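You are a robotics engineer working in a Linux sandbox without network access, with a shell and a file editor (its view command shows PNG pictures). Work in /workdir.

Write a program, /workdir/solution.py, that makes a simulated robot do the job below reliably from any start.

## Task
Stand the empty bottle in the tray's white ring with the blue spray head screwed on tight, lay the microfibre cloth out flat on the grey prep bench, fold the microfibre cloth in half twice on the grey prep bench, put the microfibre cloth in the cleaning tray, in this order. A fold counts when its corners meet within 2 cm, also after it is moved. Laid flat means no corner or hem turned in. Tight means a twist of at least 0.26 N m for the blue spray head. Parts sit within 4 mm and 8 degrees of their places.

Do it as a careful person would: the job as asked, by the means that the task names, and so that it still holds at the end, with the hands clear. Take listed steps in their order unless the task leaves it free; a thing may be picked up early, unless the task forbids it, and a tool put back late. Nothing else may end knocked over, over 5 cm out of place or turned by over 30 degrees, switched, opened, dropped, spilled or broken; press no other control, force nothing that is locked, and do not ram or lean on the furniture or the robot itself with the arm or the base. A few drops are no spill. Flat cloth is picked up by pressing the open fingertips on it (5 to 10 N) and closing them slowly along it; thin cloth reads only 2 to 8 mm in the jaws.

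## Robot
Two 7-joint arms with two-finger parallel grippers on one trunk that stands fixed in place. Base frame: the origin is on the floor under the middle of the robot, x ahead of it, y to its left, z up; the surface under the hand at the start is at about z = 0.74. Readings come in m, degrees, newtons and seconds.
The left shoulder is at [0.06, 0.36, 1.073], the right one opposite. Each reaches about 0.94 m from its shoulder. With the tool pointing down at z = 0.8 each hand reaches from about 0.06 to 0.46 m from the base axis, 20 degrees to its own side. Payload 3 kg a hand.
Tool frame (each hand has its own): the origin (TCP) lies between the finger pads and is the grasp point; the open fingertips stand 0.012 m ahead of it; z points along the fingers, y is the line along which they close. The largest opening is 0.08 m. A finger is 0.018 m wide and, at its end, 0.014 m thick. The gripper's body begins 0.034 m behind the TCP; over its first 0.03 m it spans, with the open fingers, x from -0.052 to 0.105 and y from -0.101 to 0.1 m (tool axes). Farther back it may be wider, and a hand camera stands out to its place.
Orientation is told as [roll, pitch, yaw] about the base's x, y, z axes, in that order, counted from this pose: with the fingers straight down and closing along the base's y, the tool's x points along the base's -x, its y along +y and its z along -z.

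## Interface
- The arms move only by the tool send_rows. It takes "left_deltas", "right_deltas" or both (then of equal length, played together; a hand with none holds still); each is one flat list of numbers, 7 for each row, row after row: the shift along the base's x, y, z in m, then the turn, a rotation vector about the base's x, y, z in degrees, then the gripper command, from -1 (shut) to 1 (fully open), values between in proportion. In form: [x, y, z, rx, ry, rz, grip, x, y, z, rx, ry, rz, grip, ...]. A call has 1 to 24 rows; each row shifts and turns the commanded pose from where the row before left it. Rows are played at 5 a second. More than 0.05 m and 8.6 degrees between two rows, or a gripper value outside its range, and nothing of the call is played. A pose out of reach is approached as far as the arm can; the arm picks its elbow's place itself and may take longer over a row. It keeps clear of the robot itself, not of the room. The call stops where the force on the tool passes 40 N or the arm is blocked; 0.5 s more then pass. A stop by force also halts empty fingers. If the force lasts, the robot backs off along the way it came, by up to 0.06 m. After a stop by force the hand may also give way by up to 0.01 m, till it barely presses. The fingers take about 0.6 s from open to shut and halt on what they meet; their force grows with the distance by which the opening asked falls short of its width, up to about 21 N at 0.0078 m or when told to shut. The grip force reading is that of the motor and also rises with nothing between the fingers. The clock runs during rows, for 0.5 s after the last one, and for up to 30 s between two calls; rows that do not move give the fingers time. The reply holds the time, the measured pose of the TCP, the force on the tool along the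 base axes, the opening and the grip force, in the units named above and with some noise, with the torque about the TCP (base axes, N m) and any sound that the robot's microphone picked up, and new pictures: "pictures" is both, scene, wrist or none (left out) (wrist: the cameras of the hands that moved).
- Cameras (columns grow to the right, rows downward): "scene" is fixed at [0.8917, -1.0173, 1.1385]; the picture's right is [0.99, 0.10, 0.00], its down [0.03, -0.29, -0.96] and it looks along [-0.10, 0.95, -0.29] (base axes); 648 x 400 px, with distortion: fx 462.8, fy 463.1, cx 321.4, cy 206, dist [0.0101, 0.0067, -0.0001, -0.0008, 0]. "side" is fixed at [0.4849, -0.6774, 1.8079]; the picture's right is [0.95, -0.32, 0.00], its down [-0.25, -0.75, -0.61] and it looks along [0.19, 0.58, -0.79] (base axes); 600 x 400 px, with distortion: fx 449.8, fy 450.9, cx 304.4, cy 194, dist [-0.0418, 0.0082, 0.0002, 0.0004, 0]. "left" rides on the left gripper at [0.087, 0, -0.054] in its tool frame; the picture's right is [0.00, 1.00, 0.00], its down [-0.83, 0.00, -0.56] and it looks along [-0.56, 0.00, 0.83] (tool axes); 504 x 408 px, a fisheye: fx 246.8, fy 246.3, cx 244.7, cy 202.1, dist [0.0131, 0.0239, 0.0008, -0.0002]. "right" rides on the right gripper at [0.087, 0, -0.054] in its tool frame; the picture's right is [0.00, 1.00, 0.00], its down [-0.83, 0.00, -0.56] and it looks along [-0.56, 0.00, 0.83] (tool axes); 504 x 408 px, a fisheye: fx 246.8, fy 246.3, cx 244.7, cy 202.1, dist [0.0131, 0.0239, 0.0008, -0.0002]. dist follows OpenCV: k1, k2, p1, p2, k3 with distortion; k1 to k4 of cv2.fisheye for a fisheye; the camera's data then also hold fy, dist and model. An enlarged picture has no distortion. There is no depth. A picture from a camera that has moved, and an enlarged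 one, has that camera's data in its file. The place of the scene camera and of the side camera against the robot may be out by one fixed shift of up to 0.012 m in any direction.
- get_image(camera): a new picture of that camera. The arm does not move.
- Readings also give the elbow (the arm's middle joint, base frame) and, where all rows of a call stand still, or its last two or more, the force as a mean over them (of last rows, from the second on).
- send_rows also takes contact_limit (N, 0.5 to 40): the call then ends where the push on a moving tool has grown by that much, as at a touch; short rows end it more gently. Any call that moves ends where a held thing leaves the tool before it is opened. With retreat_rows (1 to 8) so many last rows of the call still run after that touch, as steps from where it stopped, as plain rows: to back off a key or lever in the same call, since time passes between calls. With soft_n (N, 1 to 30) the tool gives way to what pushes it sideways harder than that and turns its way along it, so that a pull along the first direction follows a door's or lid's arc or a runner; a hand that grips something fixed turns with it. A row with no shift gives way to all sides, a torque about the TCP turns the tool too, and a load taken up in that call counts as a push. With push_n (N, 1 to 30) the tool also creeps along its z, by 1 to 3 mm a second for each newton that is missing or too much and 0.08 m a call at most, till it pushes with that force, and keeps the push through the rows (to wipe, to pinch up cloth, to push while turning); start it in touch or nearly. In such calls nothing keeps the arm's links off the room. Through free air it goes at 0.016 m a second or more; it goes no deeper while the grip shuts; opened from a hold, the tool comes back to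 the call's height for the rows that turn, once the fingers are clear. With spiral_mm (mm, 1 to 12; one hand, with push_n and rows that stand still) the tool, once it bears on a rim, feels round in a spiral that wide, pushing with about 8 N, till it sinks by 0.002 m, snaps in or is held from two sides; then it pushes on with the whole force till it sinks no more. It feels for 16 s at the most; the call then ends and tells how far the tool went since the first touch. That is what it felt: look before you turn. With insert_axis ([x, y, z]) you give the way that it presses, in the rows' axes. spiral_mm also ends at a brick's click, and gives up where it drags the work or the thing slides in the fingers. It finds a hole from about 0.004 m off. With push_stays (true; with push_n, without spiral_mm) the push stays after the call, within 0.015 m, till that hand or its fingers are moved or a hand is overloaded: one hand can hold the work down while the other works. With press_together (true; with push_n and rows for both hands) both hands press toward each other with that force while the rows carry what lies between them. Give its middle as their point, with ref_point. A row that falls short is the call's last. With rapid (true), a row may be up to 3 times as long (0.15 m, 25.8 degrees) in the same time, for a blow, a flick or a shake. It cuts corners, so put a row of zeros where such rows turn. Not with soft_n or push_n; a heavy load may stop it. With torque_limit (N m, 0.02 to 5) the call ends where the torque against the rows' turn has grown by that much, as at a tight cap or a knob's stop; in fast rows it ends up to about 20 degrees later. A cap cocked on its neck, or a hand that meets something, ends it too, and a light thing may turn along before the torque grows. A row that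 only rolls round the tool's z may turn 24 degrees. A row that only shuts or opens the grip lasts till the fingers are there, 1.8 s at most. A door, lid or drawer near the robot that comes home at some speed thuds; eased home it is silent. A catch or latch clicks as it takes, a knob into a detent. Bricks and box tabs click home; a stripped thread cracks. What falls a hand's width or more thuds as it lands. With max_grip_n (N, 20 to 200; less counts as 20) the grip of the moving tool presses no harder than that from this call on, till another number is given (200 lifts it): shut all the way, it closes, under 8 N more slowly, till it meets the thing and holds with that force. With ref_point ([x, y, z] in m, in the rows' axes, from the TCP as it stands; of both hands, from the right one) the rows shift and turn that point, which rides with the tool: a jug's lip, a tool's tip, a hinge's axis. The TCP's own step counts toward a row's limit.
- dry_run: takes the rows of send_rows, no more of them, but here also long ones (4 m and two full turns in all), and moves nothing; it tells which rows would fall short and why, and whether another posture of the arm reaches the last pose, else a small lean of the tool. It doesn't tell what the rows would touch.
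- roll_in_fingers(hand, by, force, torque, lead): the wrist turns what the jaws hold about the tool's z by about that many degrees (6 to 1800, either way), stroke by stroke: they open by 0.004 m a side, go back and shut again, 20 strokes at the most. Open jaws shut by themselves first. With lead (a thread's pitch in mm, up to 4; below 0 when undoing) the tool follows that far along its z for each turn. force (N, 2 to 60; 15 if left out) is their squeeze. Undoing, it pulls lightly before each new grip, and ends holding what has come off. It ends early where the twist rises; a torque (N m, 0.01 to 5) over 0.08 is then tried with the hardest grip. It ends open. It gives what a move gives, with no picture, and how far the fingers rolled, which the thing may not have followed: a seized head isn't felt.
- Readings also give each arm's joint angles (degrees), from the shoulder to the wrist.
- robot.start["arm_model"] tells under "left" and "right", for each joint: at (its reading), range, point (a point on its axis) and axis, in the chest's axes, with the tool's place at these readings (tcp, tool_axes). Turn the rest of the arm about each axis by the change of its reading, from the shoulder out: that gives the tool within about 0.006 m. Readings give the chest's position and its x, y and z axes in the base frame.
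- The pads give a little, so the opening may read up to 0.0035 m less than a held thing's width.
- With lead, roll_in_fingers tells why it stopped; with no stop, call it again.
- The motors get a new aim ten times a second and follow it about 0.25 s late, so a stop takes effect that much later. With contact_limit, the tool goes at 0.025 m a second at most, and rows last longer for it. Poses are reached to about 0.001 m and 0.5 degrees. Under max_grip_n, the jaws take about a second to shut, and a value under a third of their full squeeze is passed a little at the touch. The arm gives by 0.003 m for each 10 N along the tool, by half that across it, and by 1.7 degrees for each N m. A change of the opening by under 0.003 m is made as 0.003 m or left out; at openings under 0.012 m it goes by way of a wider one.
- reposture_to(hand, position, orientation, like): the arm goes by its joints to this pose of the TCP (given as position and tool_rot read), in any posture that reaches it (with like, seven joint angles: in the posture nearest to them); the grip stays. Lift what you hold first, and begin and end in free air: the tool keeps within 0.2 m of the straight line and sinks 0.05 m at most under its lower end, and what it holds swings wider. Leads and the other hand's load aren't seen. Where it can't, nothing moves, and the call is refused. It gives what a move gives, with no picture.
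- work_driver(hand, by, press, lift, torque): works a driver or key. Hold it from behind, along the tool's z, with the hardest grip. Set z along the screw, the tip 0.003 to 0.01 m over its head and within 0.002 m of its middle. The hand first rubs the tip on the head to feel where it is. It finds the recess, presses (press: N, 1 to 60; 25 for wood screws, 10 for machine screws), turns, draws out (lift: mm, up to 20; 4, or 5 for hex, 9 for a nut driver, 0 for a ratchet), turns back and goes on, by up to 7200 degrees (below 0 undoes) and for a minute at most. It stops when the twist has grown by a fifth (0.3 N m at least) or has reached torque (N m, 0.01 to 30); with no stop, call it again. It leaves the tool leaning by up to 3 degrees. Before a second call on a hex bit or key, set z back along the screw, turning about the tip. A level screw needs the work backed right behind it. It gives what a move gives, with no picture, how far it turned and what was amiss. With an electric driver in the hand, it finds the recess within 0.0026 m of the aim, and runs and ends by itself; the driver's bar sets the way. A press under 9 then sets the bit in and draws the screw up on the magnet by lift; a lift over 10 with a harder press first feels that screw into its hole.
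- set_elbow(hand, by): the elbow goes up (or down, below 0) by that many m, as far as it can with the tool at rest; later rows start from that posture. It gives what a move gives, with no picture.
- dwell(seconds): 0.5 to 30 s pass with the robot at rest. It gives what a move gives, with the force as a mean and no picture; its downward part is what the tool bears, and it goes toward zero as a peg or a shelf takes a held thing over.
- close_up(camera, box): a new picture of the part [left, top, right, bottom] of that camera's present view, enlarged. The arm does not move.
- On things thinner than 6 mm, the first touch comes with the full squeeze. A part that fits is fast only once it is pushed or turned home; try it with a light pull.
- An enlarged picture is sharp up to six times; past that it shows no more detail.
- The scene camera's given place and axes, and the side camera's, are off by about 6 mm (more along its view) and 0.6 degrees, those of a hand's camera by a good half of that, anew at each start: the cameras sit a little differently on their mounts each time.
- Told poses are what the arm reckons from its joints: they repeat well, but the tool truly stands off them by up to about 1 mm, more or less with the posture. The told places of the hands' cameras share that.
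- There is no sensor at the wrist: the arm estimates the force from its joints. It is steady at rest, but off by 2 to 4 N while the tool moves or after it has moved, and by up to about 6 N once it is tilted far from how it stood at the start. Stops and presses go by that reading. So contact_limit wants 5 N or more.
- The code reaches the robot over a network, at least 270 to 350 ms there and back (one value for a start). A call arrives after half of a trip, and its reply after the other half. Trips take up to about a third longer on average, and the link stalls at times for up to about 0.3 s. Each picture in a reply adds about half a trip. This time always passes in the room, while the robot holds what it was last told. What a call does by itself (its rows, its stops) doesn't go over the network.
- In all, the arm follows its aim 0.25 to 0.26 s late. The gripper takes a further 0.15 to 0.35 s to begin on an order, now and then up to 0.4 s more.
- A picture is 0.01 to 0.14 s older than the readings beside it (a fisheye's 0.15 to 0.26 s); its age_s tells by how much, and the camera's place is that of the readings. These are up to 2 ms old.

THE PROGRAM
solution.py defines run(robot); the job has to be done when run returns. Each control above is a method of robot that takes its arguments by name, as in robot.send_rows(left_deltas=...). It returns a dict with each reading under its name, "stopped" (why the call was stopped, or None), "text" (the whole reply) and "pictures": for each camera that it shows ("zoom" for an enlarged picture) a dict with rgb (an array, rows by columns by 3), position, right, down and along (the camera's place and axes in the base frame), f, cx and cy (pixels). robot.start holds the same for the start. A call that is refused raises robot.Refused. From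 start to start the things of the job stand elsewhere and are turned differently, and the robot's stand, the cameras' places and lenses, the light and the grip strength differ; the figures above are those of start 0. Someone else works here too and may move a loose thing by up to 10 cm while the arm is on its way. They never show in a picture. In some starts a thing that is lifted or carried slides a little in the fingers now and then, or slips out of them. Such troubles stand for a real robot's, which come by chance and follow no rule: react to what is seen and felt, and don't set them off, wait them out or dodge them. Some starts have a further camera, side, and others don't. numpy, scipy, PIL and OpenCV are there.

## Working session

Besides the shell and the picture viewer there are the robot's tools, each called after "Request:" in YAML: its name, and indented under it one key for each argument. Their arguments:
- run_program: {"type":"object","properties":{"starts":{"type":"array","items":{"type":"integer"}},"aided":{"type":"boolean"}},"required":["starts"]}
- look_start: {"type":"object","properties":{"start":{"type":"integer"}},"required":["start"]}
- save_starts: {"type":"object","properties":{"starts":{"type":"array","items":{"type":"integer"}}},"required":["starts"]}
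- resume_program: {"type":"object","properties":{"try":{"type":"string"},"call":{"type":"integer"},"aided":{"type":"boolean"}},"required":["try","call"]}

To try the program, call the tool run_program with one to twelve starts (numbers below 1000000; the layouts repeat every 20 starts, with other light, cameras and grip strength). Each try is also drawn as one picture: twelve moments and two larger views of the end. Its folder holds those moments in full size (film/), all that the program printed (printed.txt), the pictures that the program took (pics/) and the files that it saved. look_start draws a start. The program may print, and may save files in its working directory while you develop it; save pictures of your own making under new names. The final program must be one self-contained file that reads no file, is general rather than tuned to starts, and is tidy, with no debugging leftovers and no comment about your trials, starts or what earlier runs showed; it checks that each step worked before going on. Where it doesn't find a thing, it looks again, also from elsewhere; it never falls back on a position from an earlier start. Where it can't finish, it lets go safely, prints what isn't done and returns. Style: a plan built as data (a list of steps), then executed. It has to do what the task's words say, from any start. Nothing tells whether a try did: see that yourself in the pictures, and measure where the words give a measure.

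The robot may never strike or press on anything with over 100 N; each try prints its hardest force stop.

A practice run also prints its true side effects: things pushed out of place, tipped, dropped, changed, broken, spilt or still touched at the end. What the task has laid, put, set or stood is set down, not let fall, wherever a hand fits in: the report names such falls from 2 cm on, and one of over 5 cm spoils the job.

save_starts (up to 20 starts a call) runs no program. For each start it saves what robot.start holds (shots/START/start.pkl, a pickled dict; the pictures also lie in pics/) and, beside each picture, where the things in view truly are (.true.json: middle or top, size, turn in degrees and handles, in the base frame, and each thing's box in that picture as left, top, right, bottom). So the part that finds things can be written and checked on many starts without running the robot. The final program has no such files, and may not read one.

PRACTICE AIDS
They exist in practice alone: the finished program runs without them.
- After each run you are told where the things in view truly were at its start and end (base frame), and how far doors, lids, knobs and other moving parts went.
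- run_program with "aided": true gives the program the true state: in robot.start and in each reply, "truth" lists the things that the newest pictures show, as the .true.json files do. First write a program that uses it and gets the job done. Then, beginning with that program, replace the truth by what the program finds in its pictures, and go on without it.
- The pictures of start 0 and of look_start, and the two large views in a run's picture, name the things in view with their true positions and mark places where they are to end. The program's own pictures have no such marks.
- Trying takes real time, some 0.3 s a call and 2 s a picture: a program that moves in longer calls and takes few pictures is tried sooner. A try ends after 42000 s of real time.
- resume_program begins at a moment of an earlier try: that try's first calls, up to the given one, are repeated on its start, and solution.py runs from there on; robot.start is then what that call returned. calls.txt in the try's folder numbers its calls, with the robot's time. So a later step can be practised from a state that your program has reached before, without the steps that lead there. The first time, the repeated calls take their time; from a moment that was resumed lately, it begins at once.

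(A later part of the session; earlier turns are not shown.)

```bash
cd /workdir; cat dev/hook.py; cat dev/x3.py; cat src/f_plan.py; cat dev/rep.py dev/mont.py
```

```text
# ================= development logging
import os, pickle, sys, traceback
_S = int(os.getcwd().split('start')[-1]) if 'start' in os.getcwd() else 0
_truth = {}; _n = [0]; _job = [None]
def _log(*a):
    with open('log.txt', 'a') as f: print(*a, file=f)
def _mm(v): return '(' + ' '.join('%d' % round(x * 1000) for x in v) + ')'
def _state(b):
    for t in b.readings.get('truth') or []: _truth[t['name']] = t
    r = b.readings; out = []
    for h in HANDS: out.append('%s%s y%d w%.1f' % (h[0].upper(), _mm(b.place(h)), yaw_of(h, b.place(h), b.frame(h)), b.width(h) * 1000))
    if 'bottle' not in b.posts:
        out.append('T%.2f/%.2f' % (r['left_torque'][2], r['right_torque'][2]))
        for k, n in (('b', 'empty spray bottle'), ('h', 'blue spray head')):
            if n in _truth: t = _truth[n]; out.append('%s%s y%d t%d' % (k, _mm(t['centre']), t['yaw'], t['tilt']))
    elif 'microfibre cloth' in _truth:
        t = _truth['microfibre cloth']; out.append(' '.join(_mm(np.array(c) - [0, 0, .74]) for c in t['own_corners']) + ' %s top%d' % (t['lies_open'], t['top_z'] * 1000 - 740))
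    return ' '.join(out)
def _who():
    return '/'.join([f.name for f in traceback.extract_stack() if f.filename == __file__ and not f.name.startswith(('_', '<')) and f.name not in ('run', 'move_both', 'sight', 'travel')][-2:])
_move, _picture, _init = Body.move, Body.picture, Job.__init__
def _jinit(self, robot): _init(self, robot); _job[0] = self
def _mv(self, *a, **k):
    try: return _move(self, *a, **k)
    finally:
        r = self.readings
        ex = [l[:160] for l in r['text'].split('\n') if not l.startswith(('time', 'left_', 'right_', 'left j', 'right j', 'chest', 'taken'))]
        _log('%.0f' % r['time'], _who(), _state(self), *ex)
def _pic(self, camera, box=None):
    p = _picture(self, camera, box); r = self.readings; _n[0] += 1; name = '%03d_%s' % (_n[0], _who().split('/')[-1]); st = _state(self)
    pickle.dump({'pic': r['pictures'][camera if box is None else 'zoom'], 'truth': list(_truth.values()), 'cam': camera, 'mount': self.mounts[camera].error if camera in self.mounts else None,
                 'read': {k: v for k, v in r.items() if k not in ('pictures', 'arm_model')}}, open(name + '.pkl', 'wb'))
    cv2.imwrite(name + '.jpg', r['pictures'][camera if box is None else 'zoom']['rgb'][:, :, ::-1])
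    if box is None: _log('%.0f' % r['time'], 'PIC', name, camera)
    return p
Body.move, Body.picture, Job.__init__ = _mv, _pic, _jinit
def _wrap(name, show):
    f = globals()[name]
    def _g(*a, **k):
        v = f(*a, **k); _log('   >', name, show(v)); return v
    globals()[name] = _g
_wrap('fit_pose', lambda v: '%s %s %.2f' % (np.round(v[0][:3] * 1000, 1), np.round(v[0][3:], 1), v[1] * 1000)) if 0 else None
_wrap('see_head', lambda v: '%s %s' % (np.round(v[:3] * 1000, 1), np.round(v[3:], 1)))
_wrap('head_in_hand', lambda v: '%s %s' % (np.round(v[:3] * 1000, 1), np.round(v[3:], 1)))
_wrap('see_bottle', lambda v: np.round(v * 1000, 1)); _wrap('fit_ring', lambda v: np.round(v * 1000, 1)); _wrap('see_tip', _mm); _wrap('cinch', lambda v: '%.2f' % v)
_wrap('see_cloth', lambda c: 'd%.0f b%.0f s%.2f gaps%s corners %s' % (c.depth * 1000, c.breadth * 1000, c.spread, _mm(np.linalg.norm(c.corners - c.box, axis=1)), ' '.join(map(_mm, c.corners))))
def _gaps():
    c = np.array(_truth['microfibre cloth']['own_corners']); D = c[:, None] - c[None]
    return np.linalg.norm(D[..., :2], axis=-1) * 1000, np.linalg.norm(D, axis=-1) * 1000
def _step(s):
    def _do(job):
        _log('==', s.what)
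        try: s.do(job)
        except Exception as e: _log('!!', repr(e)); raise
        t = job.body.readings['time']
        if 'microfibre cloth' in _truth:
            h, d = _gaps()
            if s.do is lay_flat: print('flat t%d open %s' % (t, _truth['microfibre cloth']['lies_open']))
            if s.do is fold_once: print('fold1', np.sort(h, 1)[:, 1].round().astype(int)[[0, 2]], np.sort(d, 1)[:, 1].max().round())
            if s.do in (fold_again, stow_cloth): print(s.do.__name__, 't%d xy %d 3d %d' % (t, h.max(), d.max()))
    _do.__name__ = s.do.__name__
    return _do
_dos = {s.do: _step(s) for s in PLAN}
PLAN[:] = [s._replace(do=_dos[s.do], again_from=_dos[s.again_from]) for s in PLAN]

# ================= parallel experiment
def _rel(job, tag):
    _state(job.body); c = np.array(_truth['microfibre cloth']['own_corners']); c[:, 2] -= .74
    h, d = _gaps(); away, across = job.cloth.away, job.cloth.across
    if away[0] < 0.7: away, across = np.array([1., 0]), np.array([0, 1.])
    R = np.array([[*away, 0], [*across, 0], [0, 0, 1]]); c = c[_order[0]] @ R.T
    if tag.startswith('f1'): s = ' '.join(_mm([*(c[a] - c[b])[:2], c[a][2], c[b][2]]) for a, b in ((1, 0), (3, 2)))
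    else: s = 'z%d ' % round(c[0][2] * 1000) + ' '.join(_mm([*(c[a] - c[0])[:2], c[a][2]]) for a in (1, 3, 2)) + ' xy %d 3d %d' % (h.max(), d.max())
    _log('##', tag, 't%d' % job.body.readings['time'], s, 'top%d' % (_truth['microfibre cloth']['top_z'] * 1000 - 740), 'd%.0f b%.0f a%.0f' % (job.cloth.depth * 1000, job.cloth.breadth * 1000, bearing(job.cloth.away)))
_order = [None]
def _note_order(job):
    _state(job.body); c = np.array(_truth['microfibre cloth']['own_corners'])[:, :2]
    _order[0] = [int(np.argmin(np.linalg.norm(c - job.cloth.corners[k], axis=1))) for k in (3, 1, 2, 0)]   # far right, near right, far left, near left
def _zoom(job, hand, point, half):
    p = job.body.picture(hand); job.body.picture(hand, p.box_round(p.pixels(np.array([point + d for d in ([half, half, 0], [-half, -half, 0], [half, -half, 0], [-half, half, 0])]))))
def _views(job, ways):
    corner = job.cloth.box[3] + 0.01 * (job.cloth.across - job.cloth.away)
    for d, h, yaw in ways:
        with suppress(Trouble):
            job.body.travel(left=overlooking('left', corner + d, h, yaw)); _zoom(job, 'left', at(corner, 0.75), 0.03)
_closing = close_on_cloth
def close_on_cloth(job, holds, pinch):
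    _closing(job, holds, pinch)
    if pinch.inset != TIP_PINCH.inset:
        h = list(holds)[0]; job.body.picture(h, [185, 225, 305, 345])
def _around(i, before, tag, after=lambda job: 0):
    s = PLAN[i]
    def _do(job):
        before(job)
        try: s.do(job)
        except Exception: _rel(job, tag + ' FAILED'); raise
        _rel(job, tag); after(job)
    PLAN[i] = s._replace(do=_do)
def _b1(job):
    _note_order(job); _log('## flat t%d' % job.body.readings['time'], _truth['microfibre cloth']['lies_open'], _V)
_slide = slide_beside_tray
def slide_beside_tray(job):
    if _SLIDE: _slide(job); _rel(job, 'slid')
def _roll(job):
    b, c = job.body, job.cloth
    _views(job, [((-0.02, -0.02), 0.22, -20), ((-0.02, -0.13), 0.2, 0)])
    for by in (0.008, -0.008):
        spot = c.box[2] - 0.035 * c.away - 0.022 * c.across
        spot[0] = min(spot[0], job.ring[0] - 0.072)
        with suppress(Trouble):
            b.travel(left=To(at(spot, 0.83), pointing_down(0), 0.0))
            b.move(left=[To(at(spot, 0.80)), To(at(spot, 0.777), rows=2), wait(2), To(at(spot + by * c.across, 0.777), rows=2), wait(2), To(at(spot + by * c.across, 0.85))])
            b.picture('left'); _rel(job, 'rolled %d' % (by * 1000))
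_i = len(PLAN) - 4
_around(_i, _b1, 'f1'); _around(_i + 1, lambda job: 0, 'f2', lambda job: _views(job, [((0, 0), 0.2, -90), ((0, -0.12), 0.18, 0), ((0.07, -0.07), 0.18, -150)]))
_around(_i + 2, lambda job: 0, 'tray', _roll)
_mv0 = Body.move
class _Late(BaseException): pass
def _mv1(self, *a, **k):
    if self.readings['time'] > _CAP: raise _Late
    return _mv0(self, *a, **k)
Body.move = _mv1
_run = run
def run(robot):
    try: _run(robot)
    except _Late: print('time cap')


# ---------------------------------------------------------------- the plan

def withdraw(job):
    travel_alone(job)


def set_down(job, hand):
    """Lowers what a hand holds from above until it rests: the head into its stand, anything else where it is."""
    body, place = job.body, job.body.place(hand)
    if job.carried[hand] == 'spray head' and hand == 'right' and place[2] > HEAD_ON_NECK + 0.025:
        body.move(right=[To(at(place, TUBE_CLEAR)), To(at(job.stand, TUBE_CLEAR)), wait(1)], step=0.03)
    lower_to_touch(job, hand, at(body.place(hand), HEAD_IN_STAND - 0.005), 7)


def lower_cloth(job):
    """Lets hanging cloth down over the middle of the bench."""
    body = job.body
    middle = np.mean([body.place(hand) for hand in job.carried], axis=0)
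    if middle[2] > 0.88:
        x, y = laying_place(job)
        ways = np.array([[x + 0.16, y - 0.04, middle[2]], [x + 0.1, y - 0.04, 0.78]]) - middle
    else:
        ways = [min(0.78 - middle[2], 0) * UP]
    body.move(**{hand: [leaning(hand, body.place(hand) + way, body.yaw(hand)) for way in ways] for hand in job.carried})


def let_go(job):
    """Sets down what the hands hold, opens them and takes them up out of the way."""
    body = job.body
    with suppress(Trouble, body.robot.Refused):
        held = [hand for hand in job.carried if body.width(hand) > 0.001 and body.frame(hand)[2, 2] < -0.5]
        if held and job.carried[held[0]] == 'cloth':
            lower_cloth(job)
        elif held:
            set_down(job, held[0])
    job.carried.clear()
    upright = [hand for hand in HANDS if body.frame(hand)[2, 2] < -0.5]
    apart = at(unit((body.place('left') - body.place('right'))[:2]), 0) * 0.06 * (room_between(*map(body.aim, HANDS)) < 0.08)
    for hand in upright:
        with suppress(Trouble, body.robot.Refused):
            body.move(**{hand: To(opening=max(0.05, body.width(hand)), rows=5)})
    for hand, way in zip(upright, (apart, -apart) if len(upright) == 2 else [0]):
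        with suppress(Trouble, body.robot.Refused):
            body.move(step=0.03, **{hand: [To(body.place(hand) + 0.05 * UP), To(body.place(hand) + 0.05 * UP + way)]})
    for hand in upright:
        with suppress(Trouble, body.robot.Refused):
            body.move(step=0.03, **{hand: To(at(body.place(hand), max(CRUISE, body.place(hand)[2])))})
    if 'left' not in upright:
        with suppress(Trouble, body.robot.Refused):
            release_bottle(job)


# After trouble in a step the hands let go, and the work goes on from the step named in `again_from`.
Step = namedtuple('Step', 'what do again_from tries')
PLAN = [
    Step('find the tray and its ring', find_tray, find_tray, 4),
    Step('find the bottle and the spray head', find_parts, find_parts, 4),
    Step('hold the bottle', hold_bottle, find_parts, 4),
    Step('set the spray head on the bottle', set_head_on_neck, find_parts, 4),
    Step('screw the spray head tight', screw_head_tight, find_parts, 3),
    Step('stand the bottle in the ring', stand_in_ring, stand_in_ring, 4),
    Step('lay the cloth out flat', lay_flat, lay_flat, 6),
    Step('fold the cloth in half', fold_once, lay_flat, 3),
    Step('fold the cloth in half again', fold_again, lay_flat, 3),
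    Step('put the cloth in the tray', stow_cloth, lay_flat, 2),
    Step('take the hands clear', withdraw, withdraw, 2),
]


def run(robot):
    job = Job(robot)
    failures = [0] * len(PLAN)
    index = 0
    while index < len(PLAN):
        step = PLAN[index]
        try:
            step.do(job)
            index += 1
        except (Trouble, robot.Refused) as trouble:
            print(f'Could not {step.what}: {trouble}')
            failures[index] += 1
            let_go(job)
            if failures[index] == step.tries:
                print('Not done: ' + '; '.join(step.what for step in PLAN[index:]))
                return
            index = [other.do for other in PLAN].index(step.again_from)
    print('Done.')
import sys,glob,re
# short report of a run: troubles, step times, printed
for d in sorted(glob.glob('/workdir/runs/%03d_start*'%int(sys.argv[1])),key=lambda s:int(s.split('start')[-1])):
    L=open(d+'/log.txt').read().split('\n'); t='0'; out=[]
    for l in L:
        if l[:1].isdigit(): t=l.split()[0]
        if l.startswith('!!'): out.append('%s:%s'%(t,l[11:90]))
    print(d.split('/')[-1],t,*out,sep=' | ')
import sys, cv2, numpy as np, os
def mont(files, out, cols=3, h=None):
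    ims = [(cv2.imread(f) if os.path.exists(f) else np.zeros((50,50,3),np.uint8)) if isinstance(f, str) else f for f in files]
    if h: ims = [cv2.resize(i, (int(i.shape[1]*h/i.shape[0]), h), interpolation=cv2.INTER_AREA if i.shape[0]>h else cv2.INTER_CUBIC) for i in ims]
    H = max(i.shape[0] for i in ims); W = max(i.shape[1] for i in ims)
    cols = min(cols, len(ims)); rows = -(-len(ims) // cols)
    M = np.zeros((rows*H, cols*W, 3), np.uint8)
    for k, (i, f) in enumerate(zip(ims, files)):
        r, c = divmod(k, cols); M[r*H:r*H+i.shape[0], c*W:c*W+i.shape[1]] = i
        if isinstance(f, str): cv2.putText(M, os.path.basename(f)[:-4], (c*W+4, r*H+14), 0, 0.45, (0,0,255), 1)
    cv2.imwrite(out, M)
if __name__ == '__main__':
    a = sys.argv[1:]; cols = 3; h = None
    while a[0].startswith('-'):
        if a[0] == '-c': cols = int(a[1])
        if a[0] == '-h': h = int(a[1])
        a = a[2:]
    mont(a, '/workdir/view/m.png', cols, h)
```

```bash
cd /workdir; cat src/b_see.py; cut -c1-200 runs/032_start154/log.txt | head -150
```

```text
# ---------------------------------------------------------------- the things and how they look

STAND_TOP, STAND_RADIUS = 0.892, 0.012
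TRAY_HALF, TRAY_RIM = np.array([0.15, 0.11]), 0.766
RING_TOP, RING_RADIUS, RING_WALL = 0.764, 0.0262, 0.0036
# The bottle's own origin is under its foot; these are heights over it.
LABEL_LOW, LABEL_HIGH, LABEL_RADIUS = 0.0595, 0.0937, 0.023
# The head's own origin is the point of its axis by which it is gripped, and its x points along the nozzle.
HEAD_IN_STAND, HEAD_ON_NECK, HEAD_SCREWED = 0.920, 0.937, 0.932
TUBE_LENGTH, NOZZLE_X, NOZZLE_RADIUS = 0.165, 0.033, 0.0085
HEAD_SIDE = np.array([[-26.0, 6.5, -3.2], [-25.3, 8.4, -3.3], [-19.6, 7.0, 7.8], [-15.8, 8.9, 10.1],
                      [-10.3, 8.8, 12.3], [24.1, 8.8, 12.7], [25.8, 6.1, 12.7], [25.4, 8.1, 4.1]]) / 1000
HEAD_HULL = np.concatenate([HEAD_SIDE, HEAD_SIDE * [1, -1, 1], circle(0.014, -0.0397), circle(0.014, -0.0197)])
CLOTH_LENGTH, CLOTH_WIDTH = 0.333, 0.254
DIRECTIONS = circle(1.0, 0.0, 36)[:, :2]

# What one picture shows of a thing: the pixels of its outline or rim.
Sighting = namedtuple('Sighting', 'picture pixels')
Tray = namedtuple('Tray', 'middle along score')
# A corner of an outline, with its angle close to the point and farther from it.
Tip = namedtuple('Tip', 'place outward angle wide_angle')


class Mount:
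    """What is known of how a hand's camera sits off its told place."""

    def __init__(self):
        self.error = np.zeros(6)
        self.spread = np.diag([0.0022, 0.0022, 0.006, 0.25, 0.25, 0.25])


def pose_frame(pose):
    """A pose is a place, a lean about x and y, and a yaw."""
    return turned([pose[3], pose[4], 0]) @ turned([0, 0, pose[5]])


def fit_pose(sightings, misfit, guess, spread, mount=None):
    """The pose that explains the sightings best, and the typical misfit left. A mount is refined along with it."""
    guess, spread = np.asarray(guess, float), np.asarray(spread, float)

    def misfits(x):
        if mount:
            for sighting in sightings:
                sighting.picture.remount(mount.error + mount.spread @ x[6:])
        return np.concatenate([misfit(sighting, guess + spread * x[:6]) for sighting in sightings])

    def residuals(x, tolerance):
        scaled = misfits(x) / tolerance
        return np.concatenate([np.sign(scaled) * np.sqrt(np.log1p(scaled ** 2)), x])

    x = np.zeros(12 if mount else 6)
    for tolerance in (0.003, 0.0005):
        result = least_squares(residuals, x, args=(tolerance,), max_nfev=30)
        x = result.x
    left_over = float(np.percentile(np.abs(misfits(x)), 80))
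    if mount and left_over < 0.0006:
        doubt = np.linalg.inv(result.jac.T @ result.jac)[6:, 6:] + 0.01 * np.eye(6)
        mount.error, mount.spread = mount.error + mount.spread @ x[6:], mount.spread @ np.linalg.cholesky(doubt)
    return guess + spread * x[:6], left_over


def outline_misfit(sighting, points, directions=DIRECTIONS):
    """By how much the picture of these points stands out beyond the outline seen, in each direction."""
    picture = sighting.picture
    gaps = (picture.pixels(points) @ directions.T).max(0) - (sighting.pixels @ directions.T).max(0) - 0.5
    return gaps * picture.pixel_size(points.mean(0))


def head_misfit(sighting, pose):
    """The parts of the collar that lie behind the white nozzle and trigger are left out."""
    frame = pose_frame(pose)
    sights = (sighting.picture.position - pose[:3]) @ frame - HEAD_HULL
    crossing = HEAD_HULL + sights * (NOZZLE_X - HEAD_HULL[:, :1]) / np.maximum(sights[:, :1], 1e-6)
    hidden = (HEAD_HULL[:, 2] < -0.01) & (np.abs(crossing[:, 1]) < NOZZLE_RADIUS) & (crossing[:, 2] < 0.014)
    return outline_misfit(sighting, HEAD_HULL[~hidden] @ frame.T + pose[:3])


def label_misfit(sighting, pose):
    """Only the label's lower edge and sides count: its upper edge runs out into the clear wall."""
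    picture, frame = sighting.picture, pose_frame(pose)
    eye = (picture.position - pose[:3]) @ frame
    half = np.arccos(min(LABEL_RADIUS / np.linalg.norm(eye[:2]), 0.9))
    angles = np.arctan2(eye[1], eye[0]) + np.linspace(-half, half, 31)
    arc = LABEL_RADIUS * np.stack([np.cos(angles), np.sin(angles), 0 * angles], 1)
    points = np.concatenate([arc + LABEL_LOW * UP, arc + LABEL_HIGH * UP]) @ frame.T + pose[:3]
    down = bearing(picture.pixels(points[15]) - picture.pixels(points[46]))
    return outline_misfit(sighting, points, np.stack([heading(down + turn) for turn in range(-85, 86, 10)]))


def ring_misfit(sighting, pose):
    return np.linalg.norm(sighting.picture.on_level(sighting.pixels, pose[2]) - pose[:2], axis=1) - RING_RADIUS


def fit_head(sightings, guess, height_doubt, lean_doubt, mount=None):
    """The pose of the standing head near this guess, whichever way it is turned."""
    fits = [fit_pose([sighting], head_misfit, [*guess[:5], yaw], [0.02, 0.02, max(height_doubt, 0.004), 0, 0, 60])
            for sighting in sightings for yaw in (0, 90, 180, 270)]
    yaw = min(fits, key=lambda fit: fit[1])[0][5]
    middle = np.mean([pose[:2] for pose, _ in fits if abs(nearest_turn(pose[5] - yaw, 0)) < 15], axis=0)
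    return fit_pose(sightings, head_misfit, [*middle, *guess[2:5], yaw], [0.02, 0.02, height_doubt, lean_doubt, lean_doubt, 20], mount)


def head_front(picture):
    """The pixels of the head's upper front corners, from the step to the white nozzle, where glare may hide the blue."""
    line = np.arange(0.014, 0.038, 0.0001)[:, None] * [1, 0, 0] + HEAD_SIDE[6] * UP
    band = line + np.linspace(-0.003, 0.003, 7)[:, None, None] * [0, 1, 0]
    red = cv2.GaussianBlur(picture.colours(picture.pixels(band))[..., 0].mean(0, keepdims=True), (11, 1), 0)[0]
    return picture.pixels([line[np.gradient(red).argmax()] + HEAD_SIDE[6] * [0, side, 0] for side in (1, -1)])


def patches(picture, colour, z, smallest, largest):
    """The patches of a colour whose breadth at the height z is within these bounds, as (place, outline)."""
    found = []
    for outline in blobs(colour(picture.rgb), 12):
        place = at(picture.on_level(outline.mean(0), z), z)
        breadth = np.sqrt(cv2.contourArea(outline)) * picture.pixel_size(place)
        if smallest < breadth < largest:
            found.append((place, outline))
    return found


def heads_in(picture, z):
    return patches(picture, blue, z - 0.005, 0.018, 0.055)


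def labels_in(picture, z=BENCH + (LABEL_LOW + LABEL_HIGH) / 2, colour=pale_yellow):
    """As `patches`, with each place moved from the label's face to the bottle's axis."""
    return [(place + 0.017 * at(unit((place - picture.position)[:2]), 0), outline)
            for place, outline in patches(picture, colour, z, 0.016, 0.05)]


def agreed_place(pictures, find):
    """The place over the bench at which most pictures, two at least, show the thing."""
    found = [[place for place, _ in find(picture)] for picture in pictures]

    def votes(place):
        return sum(any(np.linalg.norm(np.cross(unit(other - picture.position), place - picture.position)) < 0.025
                       for other in others) for picture, others in zip(pictures, found))

    ranked = [(votes(place), -distance(place, picture.position), tuple(place))
              for picture, places in zip(pictures, found) if picture.fisheye
              for place in places if 0.25 < place[0] < 1.0 and -0.5 < place[1] < 0.8]
    return np.array(max(ranked)[2]) if ranked and max(ranked)[0] >= 2 else None


def bench_edge_in(picture):
    """The x of the bench's near edge: the last long step from a darker grey to a lighter one."""
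    chart = Chart(picture, [0.1, picture.position[1] - 0.35], [0.5, picture.position[1] + 0.2], BENCH, 0.002)
    light = lightness(chart.rgb)
    steps = np.median(np.where(chart.seen[4:] & chart.seen[:-4], light[4:] - light[:-4], 0), axis=1)
    rows = np.flatnonzero(steps > 0.14)
    return chart.places([0, rows[-1]])[0] if len(rows) else None


def tray_in(picture):
    """The tray, as the best match of its dark rim against the lighter bench."""
    chart = Chart(picture, [0.1, 0.0], [0.95, 0.9], TRAY_RIM, 0.003)
    light = lightness(chart.rgb)
    light[~chart.seen] = np.median(light[chart.seen])
    offsets = np.stack(np.mgrid[-70:71, -70:71], -1) * chart.cell
    over_bench = (chart.seen & (np.arange(len(light))[:, None] * chart.cell + chart.low[0] > 0.3)).astype(np.uint8)
    matches = []
    for yaw in range(-90, 90, 3):
        along = heading(yaw)
        outside = (np.abs(offsets @ np.stack([along, leftward(along)], 1)) - TRAY_HALF).max(-1)
        bench, rim = (outside > 0.002) & (outside < 0.012), (outside < -0.002) & (outside > -0.012)
        _, score, _, pixel = cv2.minMaxLoc(cv2.filter2D(light, -1, bench / bench.sum() - rim / rim.sum()), over_bench)
        matches.append((score, pixel, yaw))
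    score, pixel, yaw = max(matches)
    return Tray(chart.places(pixel), heading(yaw), score) if score > 0.7 else None


def ring_in(picture, near, within):
    """The middle of a light ring on a dark ground."""
    chart = Chart(picture, near - within, near + within, RING_TOP, 0.001)
    light = np.where(chart.seen, lightness(chart.rgb), 0).astype(np.float32)
    ridge = cv2.dilate(light, np.ones((3, 3)))

    def moved(image, offset):
        return np.roll(image, tuple(-np.round(offset / chart.cell).astype(int)), (0, 1))

    score = np.mean([np.clip(moved(ridge, way * RING_RADIUS)
                             - np.maximum(moved(light, way * 0.017), moved(light, way * 0.035)), -1, 1)
                     for way in DIRECTIONS[::2]], axis=0)
    _, best, _, pixel = cv2.minMaxLoc(cv2.GaussianBlur(score, (0, 0), 1.0))
    return chart.places(pixel) if best > 0.3 else None


def ring_rim(picture, middle):
    """Pixels along the middle of the ring's top face, found between its two edges."""
    radii = np.arange(RING_RADIUS - 0.006, RING_RADIUS + 0.006, 0.0001)
    pixels = picture.pixels(at(middle, RING_TOP) + circle(1.0, 0.0, 36)[:, None] * radii[None, :, None])
    slope = np.gradient(cv2.GaussianBlur(picture.colours(pixels).mean(-1), (9, 1), 0), axis=1)
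    wall = round(RING_WALL / 0.0001)
    return pixels[np.arange(36), (slope[:, :-wall] - slope[:, wall:]).argmax(1) + wall // 2]


class Cloth:
    """The cloth's outline on the bench, with a point to about each millimetre."""

    def __init__(self, outline, whole):
        self.outline, self.whole = outline, whole
        self.spread = cv2.contourArea(outline.astype(np.float32)) / (CLOTH_LENGTH * CLOTH_WIDTH)
        box = cv2.boxPoints(cv2.minAreaRect((1000 * outline).astype(np.float32))) / 1000
        self.middle = box.mean(0)
        box = box[np.argsort([bearing(corner - self.middle) for corner in box])]
        first = int(np.argmin([(box[i] + box[i - 1])[0] for i in range(4)]))
        # The corners of the enclosing rectangle: near left, near right, far left, far right.
        self.box = box[[first - 1, first, first - 2, first - 3]]
        self.depth, self.breadth = distance(self.box[0], self.box[2]), distance(self.box[0], self.box[1])
        self.away, self.across = unit(self.box[2] - self.box[0]), unit(self.box[0] - self.box[1])
        self.corners = np.array([self.farthest(unit(sign_x * self.away + sign_y * self.across))
                                 for sign_x, sign_y in ((-1, 1), (-1, -1), (1, 1), (1, -1))])
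        self.tips = self._tips()

    def farthest(self, way):
        reach = self.outline @ way
        return self.outline[reach > reach.max() - 0.0007].mean(0)

    def tip_near(self, place, within):
        tip = min(self.tips, key=lambda tip: distance(tip.place, place), default=None)
        return tip if tip and distance(tip.place, place) < within else None

    def _bends(self, arm):
        """At each point of the outline, the middle line and the angle of the chords to the points this far along it."""
        before, after = (np.roll(self.outline, shift, 0) - self.outline for shift in (arm, -arm))
        before, after = (way / (np.linalg.norm(way, axis=1, keepdims=True) + 1e-9) for way in (before, after))
        return before + after, np.degrees(np.arccos(np.clip((before * after).sum(1), -1, 1)))

    def _tips(self):
        (inwards, angles), (_, wide_angles) = self._bends(22), self._bends(40)
        tips, outline = [], self.outline.astype(np.float32)
        for i in np.argsort(angles)[:np.count_nonzero(angles < 150)]:
            place, inward = self.outline[i], unit(inwards[i])
            if (all(distance(place, tip.place) > 0.02 for tip in tips)
                    and cv2.pointPolygonTest(outline, tuple(place + 0.005 * inward), False) > 0):
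                tips.append(Tip(place, -inward, angles[i], wide_angles[i]))
        return tips


def cloth_in(picture, near, within, z=BENCH + 0.003):
    """The largest deep yellow patch round this place."""
    chart = Chart(picture, near - within, near + within, z, 0.001)
    deep = deep_yellow(chart.rgb) & chart.seen
    hidden = cv2.dilate((~chart.seen).astype(np.uint8), np.ones((5, 5)), borderType=cv2.BORDER_CONSTANT, borderValue=1)
    for outline in blobs(yellow(chart.rgb) & chart.seen, 1500):
        inside = cv2.fillPoly(np.zeros(deep.shape, np.uint8), [outline.astype(np.int32)], 1) > 0
        if deep[inside].mean() > 0.3:
            return Cloth(chart.places(outline), whole=not hidden[inside].any())
    return None
== find the tray and its ring
2 search/go L(420 360 1150) y0 w80.0 R(480 -100 1150) y0 w80.0 T0.09/-0.18 b(549 23 822) y-85 t0 h(577 -67 844) y-94 t0
2 PIC 001_search scene
2 PIC 002_search right
2 PIC 003_search left
2 PIC 004_search side
8 travel_alone/go L(413 362 1063) y-80 w80.0 R(430 -360 1080) y30 w80.0 T-0.16/-0.16 b(549 23 822) y-85 t0 h(577 -67 844) y-94 t0
8 PIC 005_see_tray left
12 find_tray/go L(533 501 1020) y-138 w80.0 R(430 -360 1080) y30 w80.0 T0.02/-0.03 b(549 23 822) y-85 t0 h(577 -67 844) y-94 t0
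12 PIC 006_sight_ring left
16 find_tray/go L(534 503 870) y-28 w80.0 R(430 -360 1080) y30 w80.0 T-0.09/0.04 b(549 23 822) y-85 t0 h(577 -67 844) y-94 t0
16 PIC 008_sight_ring left
20 find_tray/go L(531 500 950) y81 w80.0 R(430 -360 1080) y30 w80.0 T-0.12/-0.06 b(549 23 822) y-85 t0 h(577 -67 844) y-94 t0
20 PIC 010_sight_ring left
   > fit_ring [533.4 501.2]
== find the bottle and the spray head
25 search/go L(420 361 1150) y0 w80.0 R(480 -100 1149) y0 w80.0 T0.01/0.00 b(549 23 822) y-85 t0 h(577 -67 844) y-94 t0
25 PIC 012_search scene
25 PIC 013_search right
25 PIC 014_search left
25 PIC 015_search side
31 travel_alone/go L(430 562 1080) y-30 w80.0 R(575 -67 1040) y-25 w80.0 T-0.10/-0.11 b(549 23 822) y-85 t0 h(577 -67 844) y-94 t0
31 PIC 016_sight_head right
36 travel_alone/go L(430 562 1080) y-30 w80.0 R(576 -68 980) y174 w80.0 T-0.09/-0.02 b(549 23 822) y-85 t0 h(577 -67 844) y-94 t0
36 PIC 018_sight_head right
40 travel_alone/go L(430 562 1080) y-30 w80.0 R(580 -72 1000) y74 w80.0 T-0.11/0.01 b(549 23 822) y-85 t0 h(577 -67 844) y-94 t0
40 PIC 020_sight_head right
51  L(430 562 1080) y-30 w80.0 R(620 -432 1082) y86 w80.0 T-0.05/0.01 b(549 23 822) y-85 t0 h(721 -95 761) y-104 t81 heard: thud
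55 travel_alone/go L(549 23 1000) y-30 w80.0 R(430 -360 1080) y30 w80.0 T-0.12/0.09 b(549 23 822) y-85 t0 h(721 -95 761) y-104 t81
55 PIC 022_ left
67  L(534 502 1001) y-30 w80.0 R(430 -360 1080) y30 w80.0 T-0.05/-0.12 b(532 502 826) y-85 t0 h(721 -95 761) y-104 t81
== lay the cloth out flat
70 search/go L(420 361 1151) y0 w80.0 R(480 -99 1150) y0 w80.0 (336 -87 7) (357 -230 2) (337 -179 64) (458 -93 2) 0.3 top79
70 PIC 023_search scene
70 PIC 024_search right
70 PIC 025_search left
70 PIC 026_search side
76 travel_alone/go L(430 564 1080) y-30 w80.0 R(384 -114 1023) y90 w80.0 (336 -87 7) (357 -230 2) (337 -179 64) (458 -93 2) 0.3 top79
76 PIC 027_see_cloth right
   > see_cloth d168 b229 s0.30 gaps(67 76 28 7) corners (337 -89) (285 -158) (489 -152) (369 -309)
80 travel_alone/go L(430 564 1080) y-30 w80.0 R(338 -101 870) y4 w80.0 (336 -87 7) (357 -230 2) (337 -179 64) (458 -93 2) 0.3 top79
80 PIC 028_see_tip right
   > see_tip (339 -90)
83 close_on_cloth/close_on_cloth L(430 563 1081) y-30 w80.0 R(339 -102 759) y4 w43.9 (336 -87 7) (357 -230 2) (339 -177 51) (458 -93 2) 0.3 top77
92 close_on_cloth/close_on_cloth L(430 563 1081) y-30 w80.0 R(340 -102 755) y4 w2.5 (337 -103 5) (357 -230 2) (340 -174 44) (458 -93 2) 0.3 top77
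97 find_diagonal/trail_from_right_hand L(430 563 1081) y-29 w80.0 R(379 248 1188) y0 w2.3 (378 248 438) (399 286 119) (391 161 26) (342 269 208) 0.18 top438
103 find_diagonal/trail_from_right_hand L(430 563 1081) y-30 w80.0 R(379 -331 772) y0 w2.3 (376 -331 23) (460 -29 2) (405 30 8) (507 -136 5) 0.52 top26
107 travel_alone/go L(473 -54 1024) y-20 w80.0 R(380 -331 773) y0 w2.3 (377 -331 24) (460 -29 2) (405 30 8) (507 -136 5) 0.52 top26
107 PIC 029_trail_from_right_hand left
112 travel_alone/go L(429 564 1080) y-29 w80.0 R(380 -331 773) y0 w2.3 (377 -331 24) (460 -29 2) (405 30 8) (507 -136 5) 0.52 top26
117 find_diagonal/trail_from_right_hand L(430 564 1081) y-29 w80.0 R(379 248 1189) y0 w2.3 (378 247 440) (396 336 129) (380 197 31) (335 314 215) 0.16 top440
122 find_diagonal/trail_from_right_hand L(430 563 1081) y-29 w80.0 R(379 -332 772) y0 w2.3 (376 -331 24) (492 -38 2) (405 43 11) (522 -145 5) 0.54 top33
128 travel_alone/go L(473 -55 1024) y-20 w80.0 R(379 -332 772) y0 w2.3 (377 -331 24) (492 -38 2) (405 43 11) (522 -145 5) 0.54 top33
128 PIC 030_trail_from_right_hand left
131 travel_alone/go L(394 32 870) y-32 w80.0 R(379 -332 772) y0 w2.3 (376 -331 24) (492 -38 2) (405 43 11) (522 -145 5) 0.54 top33
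131 PIC 031_see_tip left
   > see_tip (406 41)
134 close_on_cloth/close_on_cloth L(398 31 760) y-32 w44.1 R(379 -332 772) y0 w2.3 (377 -331 24) (496 -45 2) (414 39 12) (522 -147 6) 0.54 top24
138 close_on_cloth/close_on_cloth L(399 30 756) y-32 w2.5 R(379 -332 772) y0 w2.3 (376 -331 24) (504 -42 2) (406 26 19) (526 -149 6) 0.53 top24
143 open_out/lay_doubled L(620 305 988) y0 w2.5 R(570 -70 987) y0 w2.3 (568 -70 238) (697 182 95) (627 306 250) (681 49 56) 0.4 top250
146 open_out/lay_doubled L(409 305 768) y0 w2.5 R(360 -70 768) y0 w2.3 (358 -70 19) (558 171 2) (416 305 31) (572 33 6) 0.58 top31
149 take_short_hem/release_cloth L(410 304 768) y0 w2.5 R(360 -70 877) y0 w30.2 (353 -81 24) (558 172 2) (417 304 31) (572 33 6) 0.58 top31
153 travel_alone/go L(410 305 768) y0 w2.5 R(543 131 1040) y29 w79.6 (353 -81 24) (558 172 2) (417 305 31) (572 33 6) 0.58 top31
153 PIC 032_take_short_hem right
155 open_out/take_short_hem L(410 309 783) y-41 w2.3 R(543 131 1040) y29 w79.6 (358 -78 25) (551 185 2) (415 305 47) (571 42 6) 0.58 top47
158 travel_alone/go L(410 309 783) y-41 w2.3 R(543 171 879) y95 w79.6 (358 -78 25) (551 185 2) (415 305 47) (571 42 6) 0.58 top47 right hand out of reach, approached as far as the arm can: row 10 (row
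160 travel_alone/go L(410 309 783) y-41 w2.3 R(544 170 870) y95 w79.6 (358 -78 25) (551 185 2) (415 305 47) (571 42 6) 0.58 top47
160 PIC 033_see_tip right
   > see_tip (550 184)
162 close_on_cloth/close_on_cloth L(410 309 783) y-41 w2.3 R(544 169 870) y95 w43.5 (358 -78 25) (551 185 2) (415 305 47) (571 42 6) 0.58 top47 right hand out of reach, approached as far as the arm ca
!! Trouble('a pose is out of reach')
164 let_go/lower_cloth L(410 310 780) y-41 w2.3 R(544 169 870) y95 w43.5 (358 -75 25) (550 187 2) (415 305 43) (570 45 6) 0.58 top43
166 let_go L(409 309 780) y-41 w49.6 R(544 169 870) y95 w43.5 (358 -76 25) (548 190 5) (408 309 46) (570 45 6) 0.57 top46
168 let_go L(409 309 780) y-41 w49.6 R(544 169 870) y95 w49.6 (358 -76 25) (548 190 5) (408 309 46) (570 45 6) 0.57 top46
170 let_go L(367 352 829) y-41 w49.6 R(544 169 870) y95 w49.6 (358 -76 25) (549 188 2) (409 338 12) (570 45 6) 0.59 top28
171 let_go L(366 352 829) y-41 w49.6 R(585 126 920) y95 w49.6 (358 -76 25) (549 188 2) (409 338 12) (570 45 6) 0.59 top28
174 let_go L(365 353 1000) y-41 w49.6 R(585 126 920) y95 w49.6 (358 -76 25) (549 188 2) (409 338 12) (570 45 6) 0.59 top28
175 let_go L(365 352 1000) y-41 w49.6 R(586 126 1000) y95 w49.6 (358 -76 25) (549 188 2) (409 338 12) (570 45 6) 0.59 top28
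== lay the cloth out flat
179 travel_alone/go L(476 38 1023) y-89 w79.6 R(430 -359 1080) y30 w79.6 (358 -76 25) (549 188 2) (409 338 12) (570 45 6) 0.59 top28
179 PIC 034_see_cloth left
184 travel_alone/go L(530 79 1083) y-22 w79.6 R(430 -360 1080) y29 w79.6 (358 -76 25) (549 188 2) (409 338 12) (570 45 6) 0.59 top28
184 PIC 035_see_cloth left
   > see_cloth d206 b422 s0.57 gaps(17 1 142 138) corners (384 323) (351 -80) (543 190) (563 42)
190 travel_alone/go L(430 562 1080) y-30 w79.6 R(391 312 870) y63 w79.6 (358 -76 25) (549 188 2) (409 338 12) (570 45 6) 0.59 top28
190 PIC 036_see_tip right
   > see_tip (385 324)
193 close_on_cloth/close_on_cloth L(430 562 1080) y-30 w79.6 R(396 318 758) y63 w43.5 (358 -76 25) (549 188 2) (409 338 12) (570 45 6) 0.59 top28
201 close_on_cloth/close_on_cloth L(430 562 1080) y-30 w79.6 R(397 319 754) y63 w2.5 (363 -73 25) (546 196 2) (408 339 12) (571 54 6) 0.58 top31
205 find_diagonal/trail_from_right_hand L(430 562 1080) y-30 w79.6 R(379 247 1187) y0 w2.3 (300 222 54) (442 283 288) (402 247 446) (375 229 124) 0.15 top455
210 find_diagonal/trail_from_right_hand L(430 562 1080) y-30 w79.6 R(379 -332 772) y0 w2.3 (327 -2 5) (409 -233 2) (402 -332 28) (374 -73 2) 0.48 top42
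216 travel_alone/go L(473 -56 1022) y-20 w79.6 R(379 -332 772) y0 w2.3 (327 -2 5) (409 -233 2) (402 -332 28) (374 -73 2) 0.48 top42
216 PIC 037_trail_from_right_hand left
220 travel_alone/go L(430 562 1080) y-30 w79.6 R(379 -332 772) y0 w2.3 (327 -2 5) (409 -233 2) (402 -332 28) (374 -73 2) 0.48 top42
226 find_diagonal/trail_from_right_hand L(430 562 1080) y-30 w79.6 R(379 247 1187) y0 w2.3 (303 193 58) (397 306 268) (403 247 447) (372 188 140) 0.16 top456
230 find_diagonal/trail_from_right_hand L(430 562 1080) y-30 w79.6 R(379 -332 772) y0 w2.3 (314 -1 5) (432 -199 12) (402 -332 29) (403 -43 2) 0.47 top42
235 travel_alone/go L(473 -56 1022) y-20 w79.6 R(379 -332 772) y0 w2.3 (314 -1 5) (432 -199 12) (402 -332 29) (403 -43 2) 0.47 top42
235 PIC 038_trail_from_right_hand left
238 find_diagonal/release_cloth L(472 -56 1022) y-20 w79.6 R(382 -332 882) y0 w30.2 (314 -1 5) (432 -198 13) (392 -361 2) (403 -43 2) 0.49 top30
245 travel_alone/go L(430 562 1080) y-30 w79.6 R(268 -25 867) y56 w80.0 (314 -1 5) (432 -198 13) (392 -361 2) (403 -43 2) 0.49 top30
245 PIC 039_see_tip right
   > see_tip (269 -11)
249 close_on_cloth/close_on_cloth L(430 562 1080) y-30 w79.6 R(280 -18 756) y56 w43.9 (315 -1 3) (432 -198 13) (392 -361 2) (403 -43 2) 0.48 top30
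253 close_on_cloth/close_on_cloth L(430 562 1080) y-30 w79.6 R(280 -18 756) y56 w3.6 (303 6 10) (428 -184 2) (390 -351 2) (397 -44 2) 0.49 top30
257 find_diagonal/trail_from_right_hand L(430 562 1080) y-30 w79.6 R(379 248 1188) y0 w3.4 (415 252 418) (363 260 128) (390 195 72) (378 243 302) 0.17 top453
262 find_diagonal/trail_from_right_hand L(430 562 1080) y-30 w79.6 R(379 -332 774) y0 w3.4 (413 -320 7) (294 -33 10) (413 16 3) (382 -197 5) 0.62 top40
267 travel_alone/go L(472 -56 1023) y-20 w79.6 R(379 -332 774) y0 w3.4 (413 -320 7) (294 -33 10) (413 16 3) (382 -197 5) 0.62 top39
267 PIC 040_trail_from_right_hand left
272 travel_alone/go L(429 562 1079) y-30 w79.6 R(379 -332 774) y0 w3.4 (413 -320 7) (294 -33 10) (413 16 3) (382 -197 5) 0.62 top39
276 find_diagonal/trail_from_right_hand L(429 562 1080) y-30 w79.6 R(380 248 1190) y0 w3.4 (416 255 421) (353 258 126) (378 183 76) (373 228 305) 0.18 top455
281 find_diagonal/trail_from_right_hand L(429 562 1080) y-30 w79.6 R(379 -332 774) y0 w3.4 (412 -322 6) (286 -35 10) (405 16 5) (375 -195 5) 0.64 top39
287 travel_alone/go L(472 -56 1023) y-20 w79.6 R(380 -332 774) y0 w3.4 (412 -322 6) (286 -35 10) (405 16 5) (375 -195 5) 0.64 top39
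287 PIC 041_trail_from_right_hand left
291 find_diagonal/release_cloth L(473 -55 1022) y-20 w79.6 R(383 -332 884) y0 w29.5 (412 -338 12) (286 -35 10) (405 16 5) (373 -197 5) 0.65 top25
295 travel_alone/go L(429 562 1080) y-30 w79.6 R(398 1 869) y155 w79.6 (412 -338 12) (286 -35 10) (405 16 5) (373 -197 5) 0.65 top25
295 PIC 042_see_tip right
   > see_tip (405 15)
298 close_on_cloth/close_on_cloth L(429 562 1080) y-30 w79.6 R(400 4 758) y155 w43.5 (412 -338 12) (286 -35 10) (405 16 5) (373 -197 5) 0.65 top25
303 close_on_cloth/close_on_cloth L(429 562 1080) y-30 w79.6 R(400 3 754) y156 w2.5 (415 -322 13) (297 -17 9) (405 1 16) (373 -180 5) 0.63 top25
308 find_diagonal/trail_from_right_hand L(430 562 1080) y-30 w79.6 R(379 247 1187) y179 w2.3 (363 219 35) (357 175 231) (385 247 450) (472 278 144) 0.13 top450
313 find_diagonal/trail_from_right_hand L(430 562 1080) y-30 w79.6 R(380 -333 772) y179 w2.3 (333 7 4) (240 -149 2) (385 -332 34) (468 -115 2) 0.57 top38
318 travel_alone/go L(472 -56 1023) y-20 w79.6 R(380 -333 772) y179 w2.3 (333 7 4) (240 -149 2) (385 -332 34) (468 -115 2) 0.57 top38
318 PIC 043_trail_from_right_hand left
322 travel_alone/go L(429 562 1079) y-30 w79.6 R(380 -333 772) y179 w2.3 (333 7 4) (240 -149 2) (385 -332 34) (468 -115 2) 0.57 top38
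328 find_diagonal/trail_from_right_hand L(429 562 1080) y-30 w79.6 R(380 248 1188) y179 w2.3 (368 231 36) (396 160 239) (386 247 450) (431 270 132) 0.12 top450
332 find_diagonal/trail_from_right_hand L(429 562 1080) y-30 w79.6 R(380 -332 772) y179 w2.3 (346 23 6) (245 -146 2) (386 -332 34) (461 -95 2) 0.57 top43
337 travel_alone/go L(472 -56 1022) y-20 w79.6 R(380 -333 772) y179 w2.3 (346 23 6) (245 -146 2) (386 -332 34) (461 -95 2) 0.57 top43
337 PIC 044_trail_from_right_hand left
341 find_diagonal/release_cloth L(473 -55 1022) y-20 w79.6 R(383 -332 883) y179 w30.2 (346 23 5) (245 -146 2) (377 -357 2) (461 -95 2) 0.58 top42
346 travel_alone/go L(429 563 1080) y-30 w79.6 R(392 0 867) y139 w79.4 (346 23 5) (245 -146 2) (377 -357 2) (461 -95 2) 0.58 top42
346 PIC 045_see_tip right
   > see_tip (398 17)
349 close_on_cloth/close_on_cloth L(430 562 1079) y-30 w79.6 R(389 6 756) y139 w43.5 (346 23 5) (245 -146 2) (377 -357 2) (461 -95 2) 0.58 top42
353 close_on_cloth/close_on_cloth L(429 562 1079) y-30 w79.6 R(389 7 754) y139 w2.9 (361 38 8) (243 -139 2) (380 -349 2) (466 -94 2) 0.57 top45
359 find_diagonal/trail_from_right_hand L(430 562 1079) y-30 w79.6 R(379 247 1188) y179 w2.5 (336 245 430) (405 183 205) (420 200 91) (347 257 223) 0.14 top462
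364 find_diagonal/trail_from_right_hand L(430 562 1079) y-30 w79.6 R(379 -333 772) y180 w2.7 (335 -338 17) (393 -158 2) (415 -2 9) (359 -117 8) 0.56 top45
```

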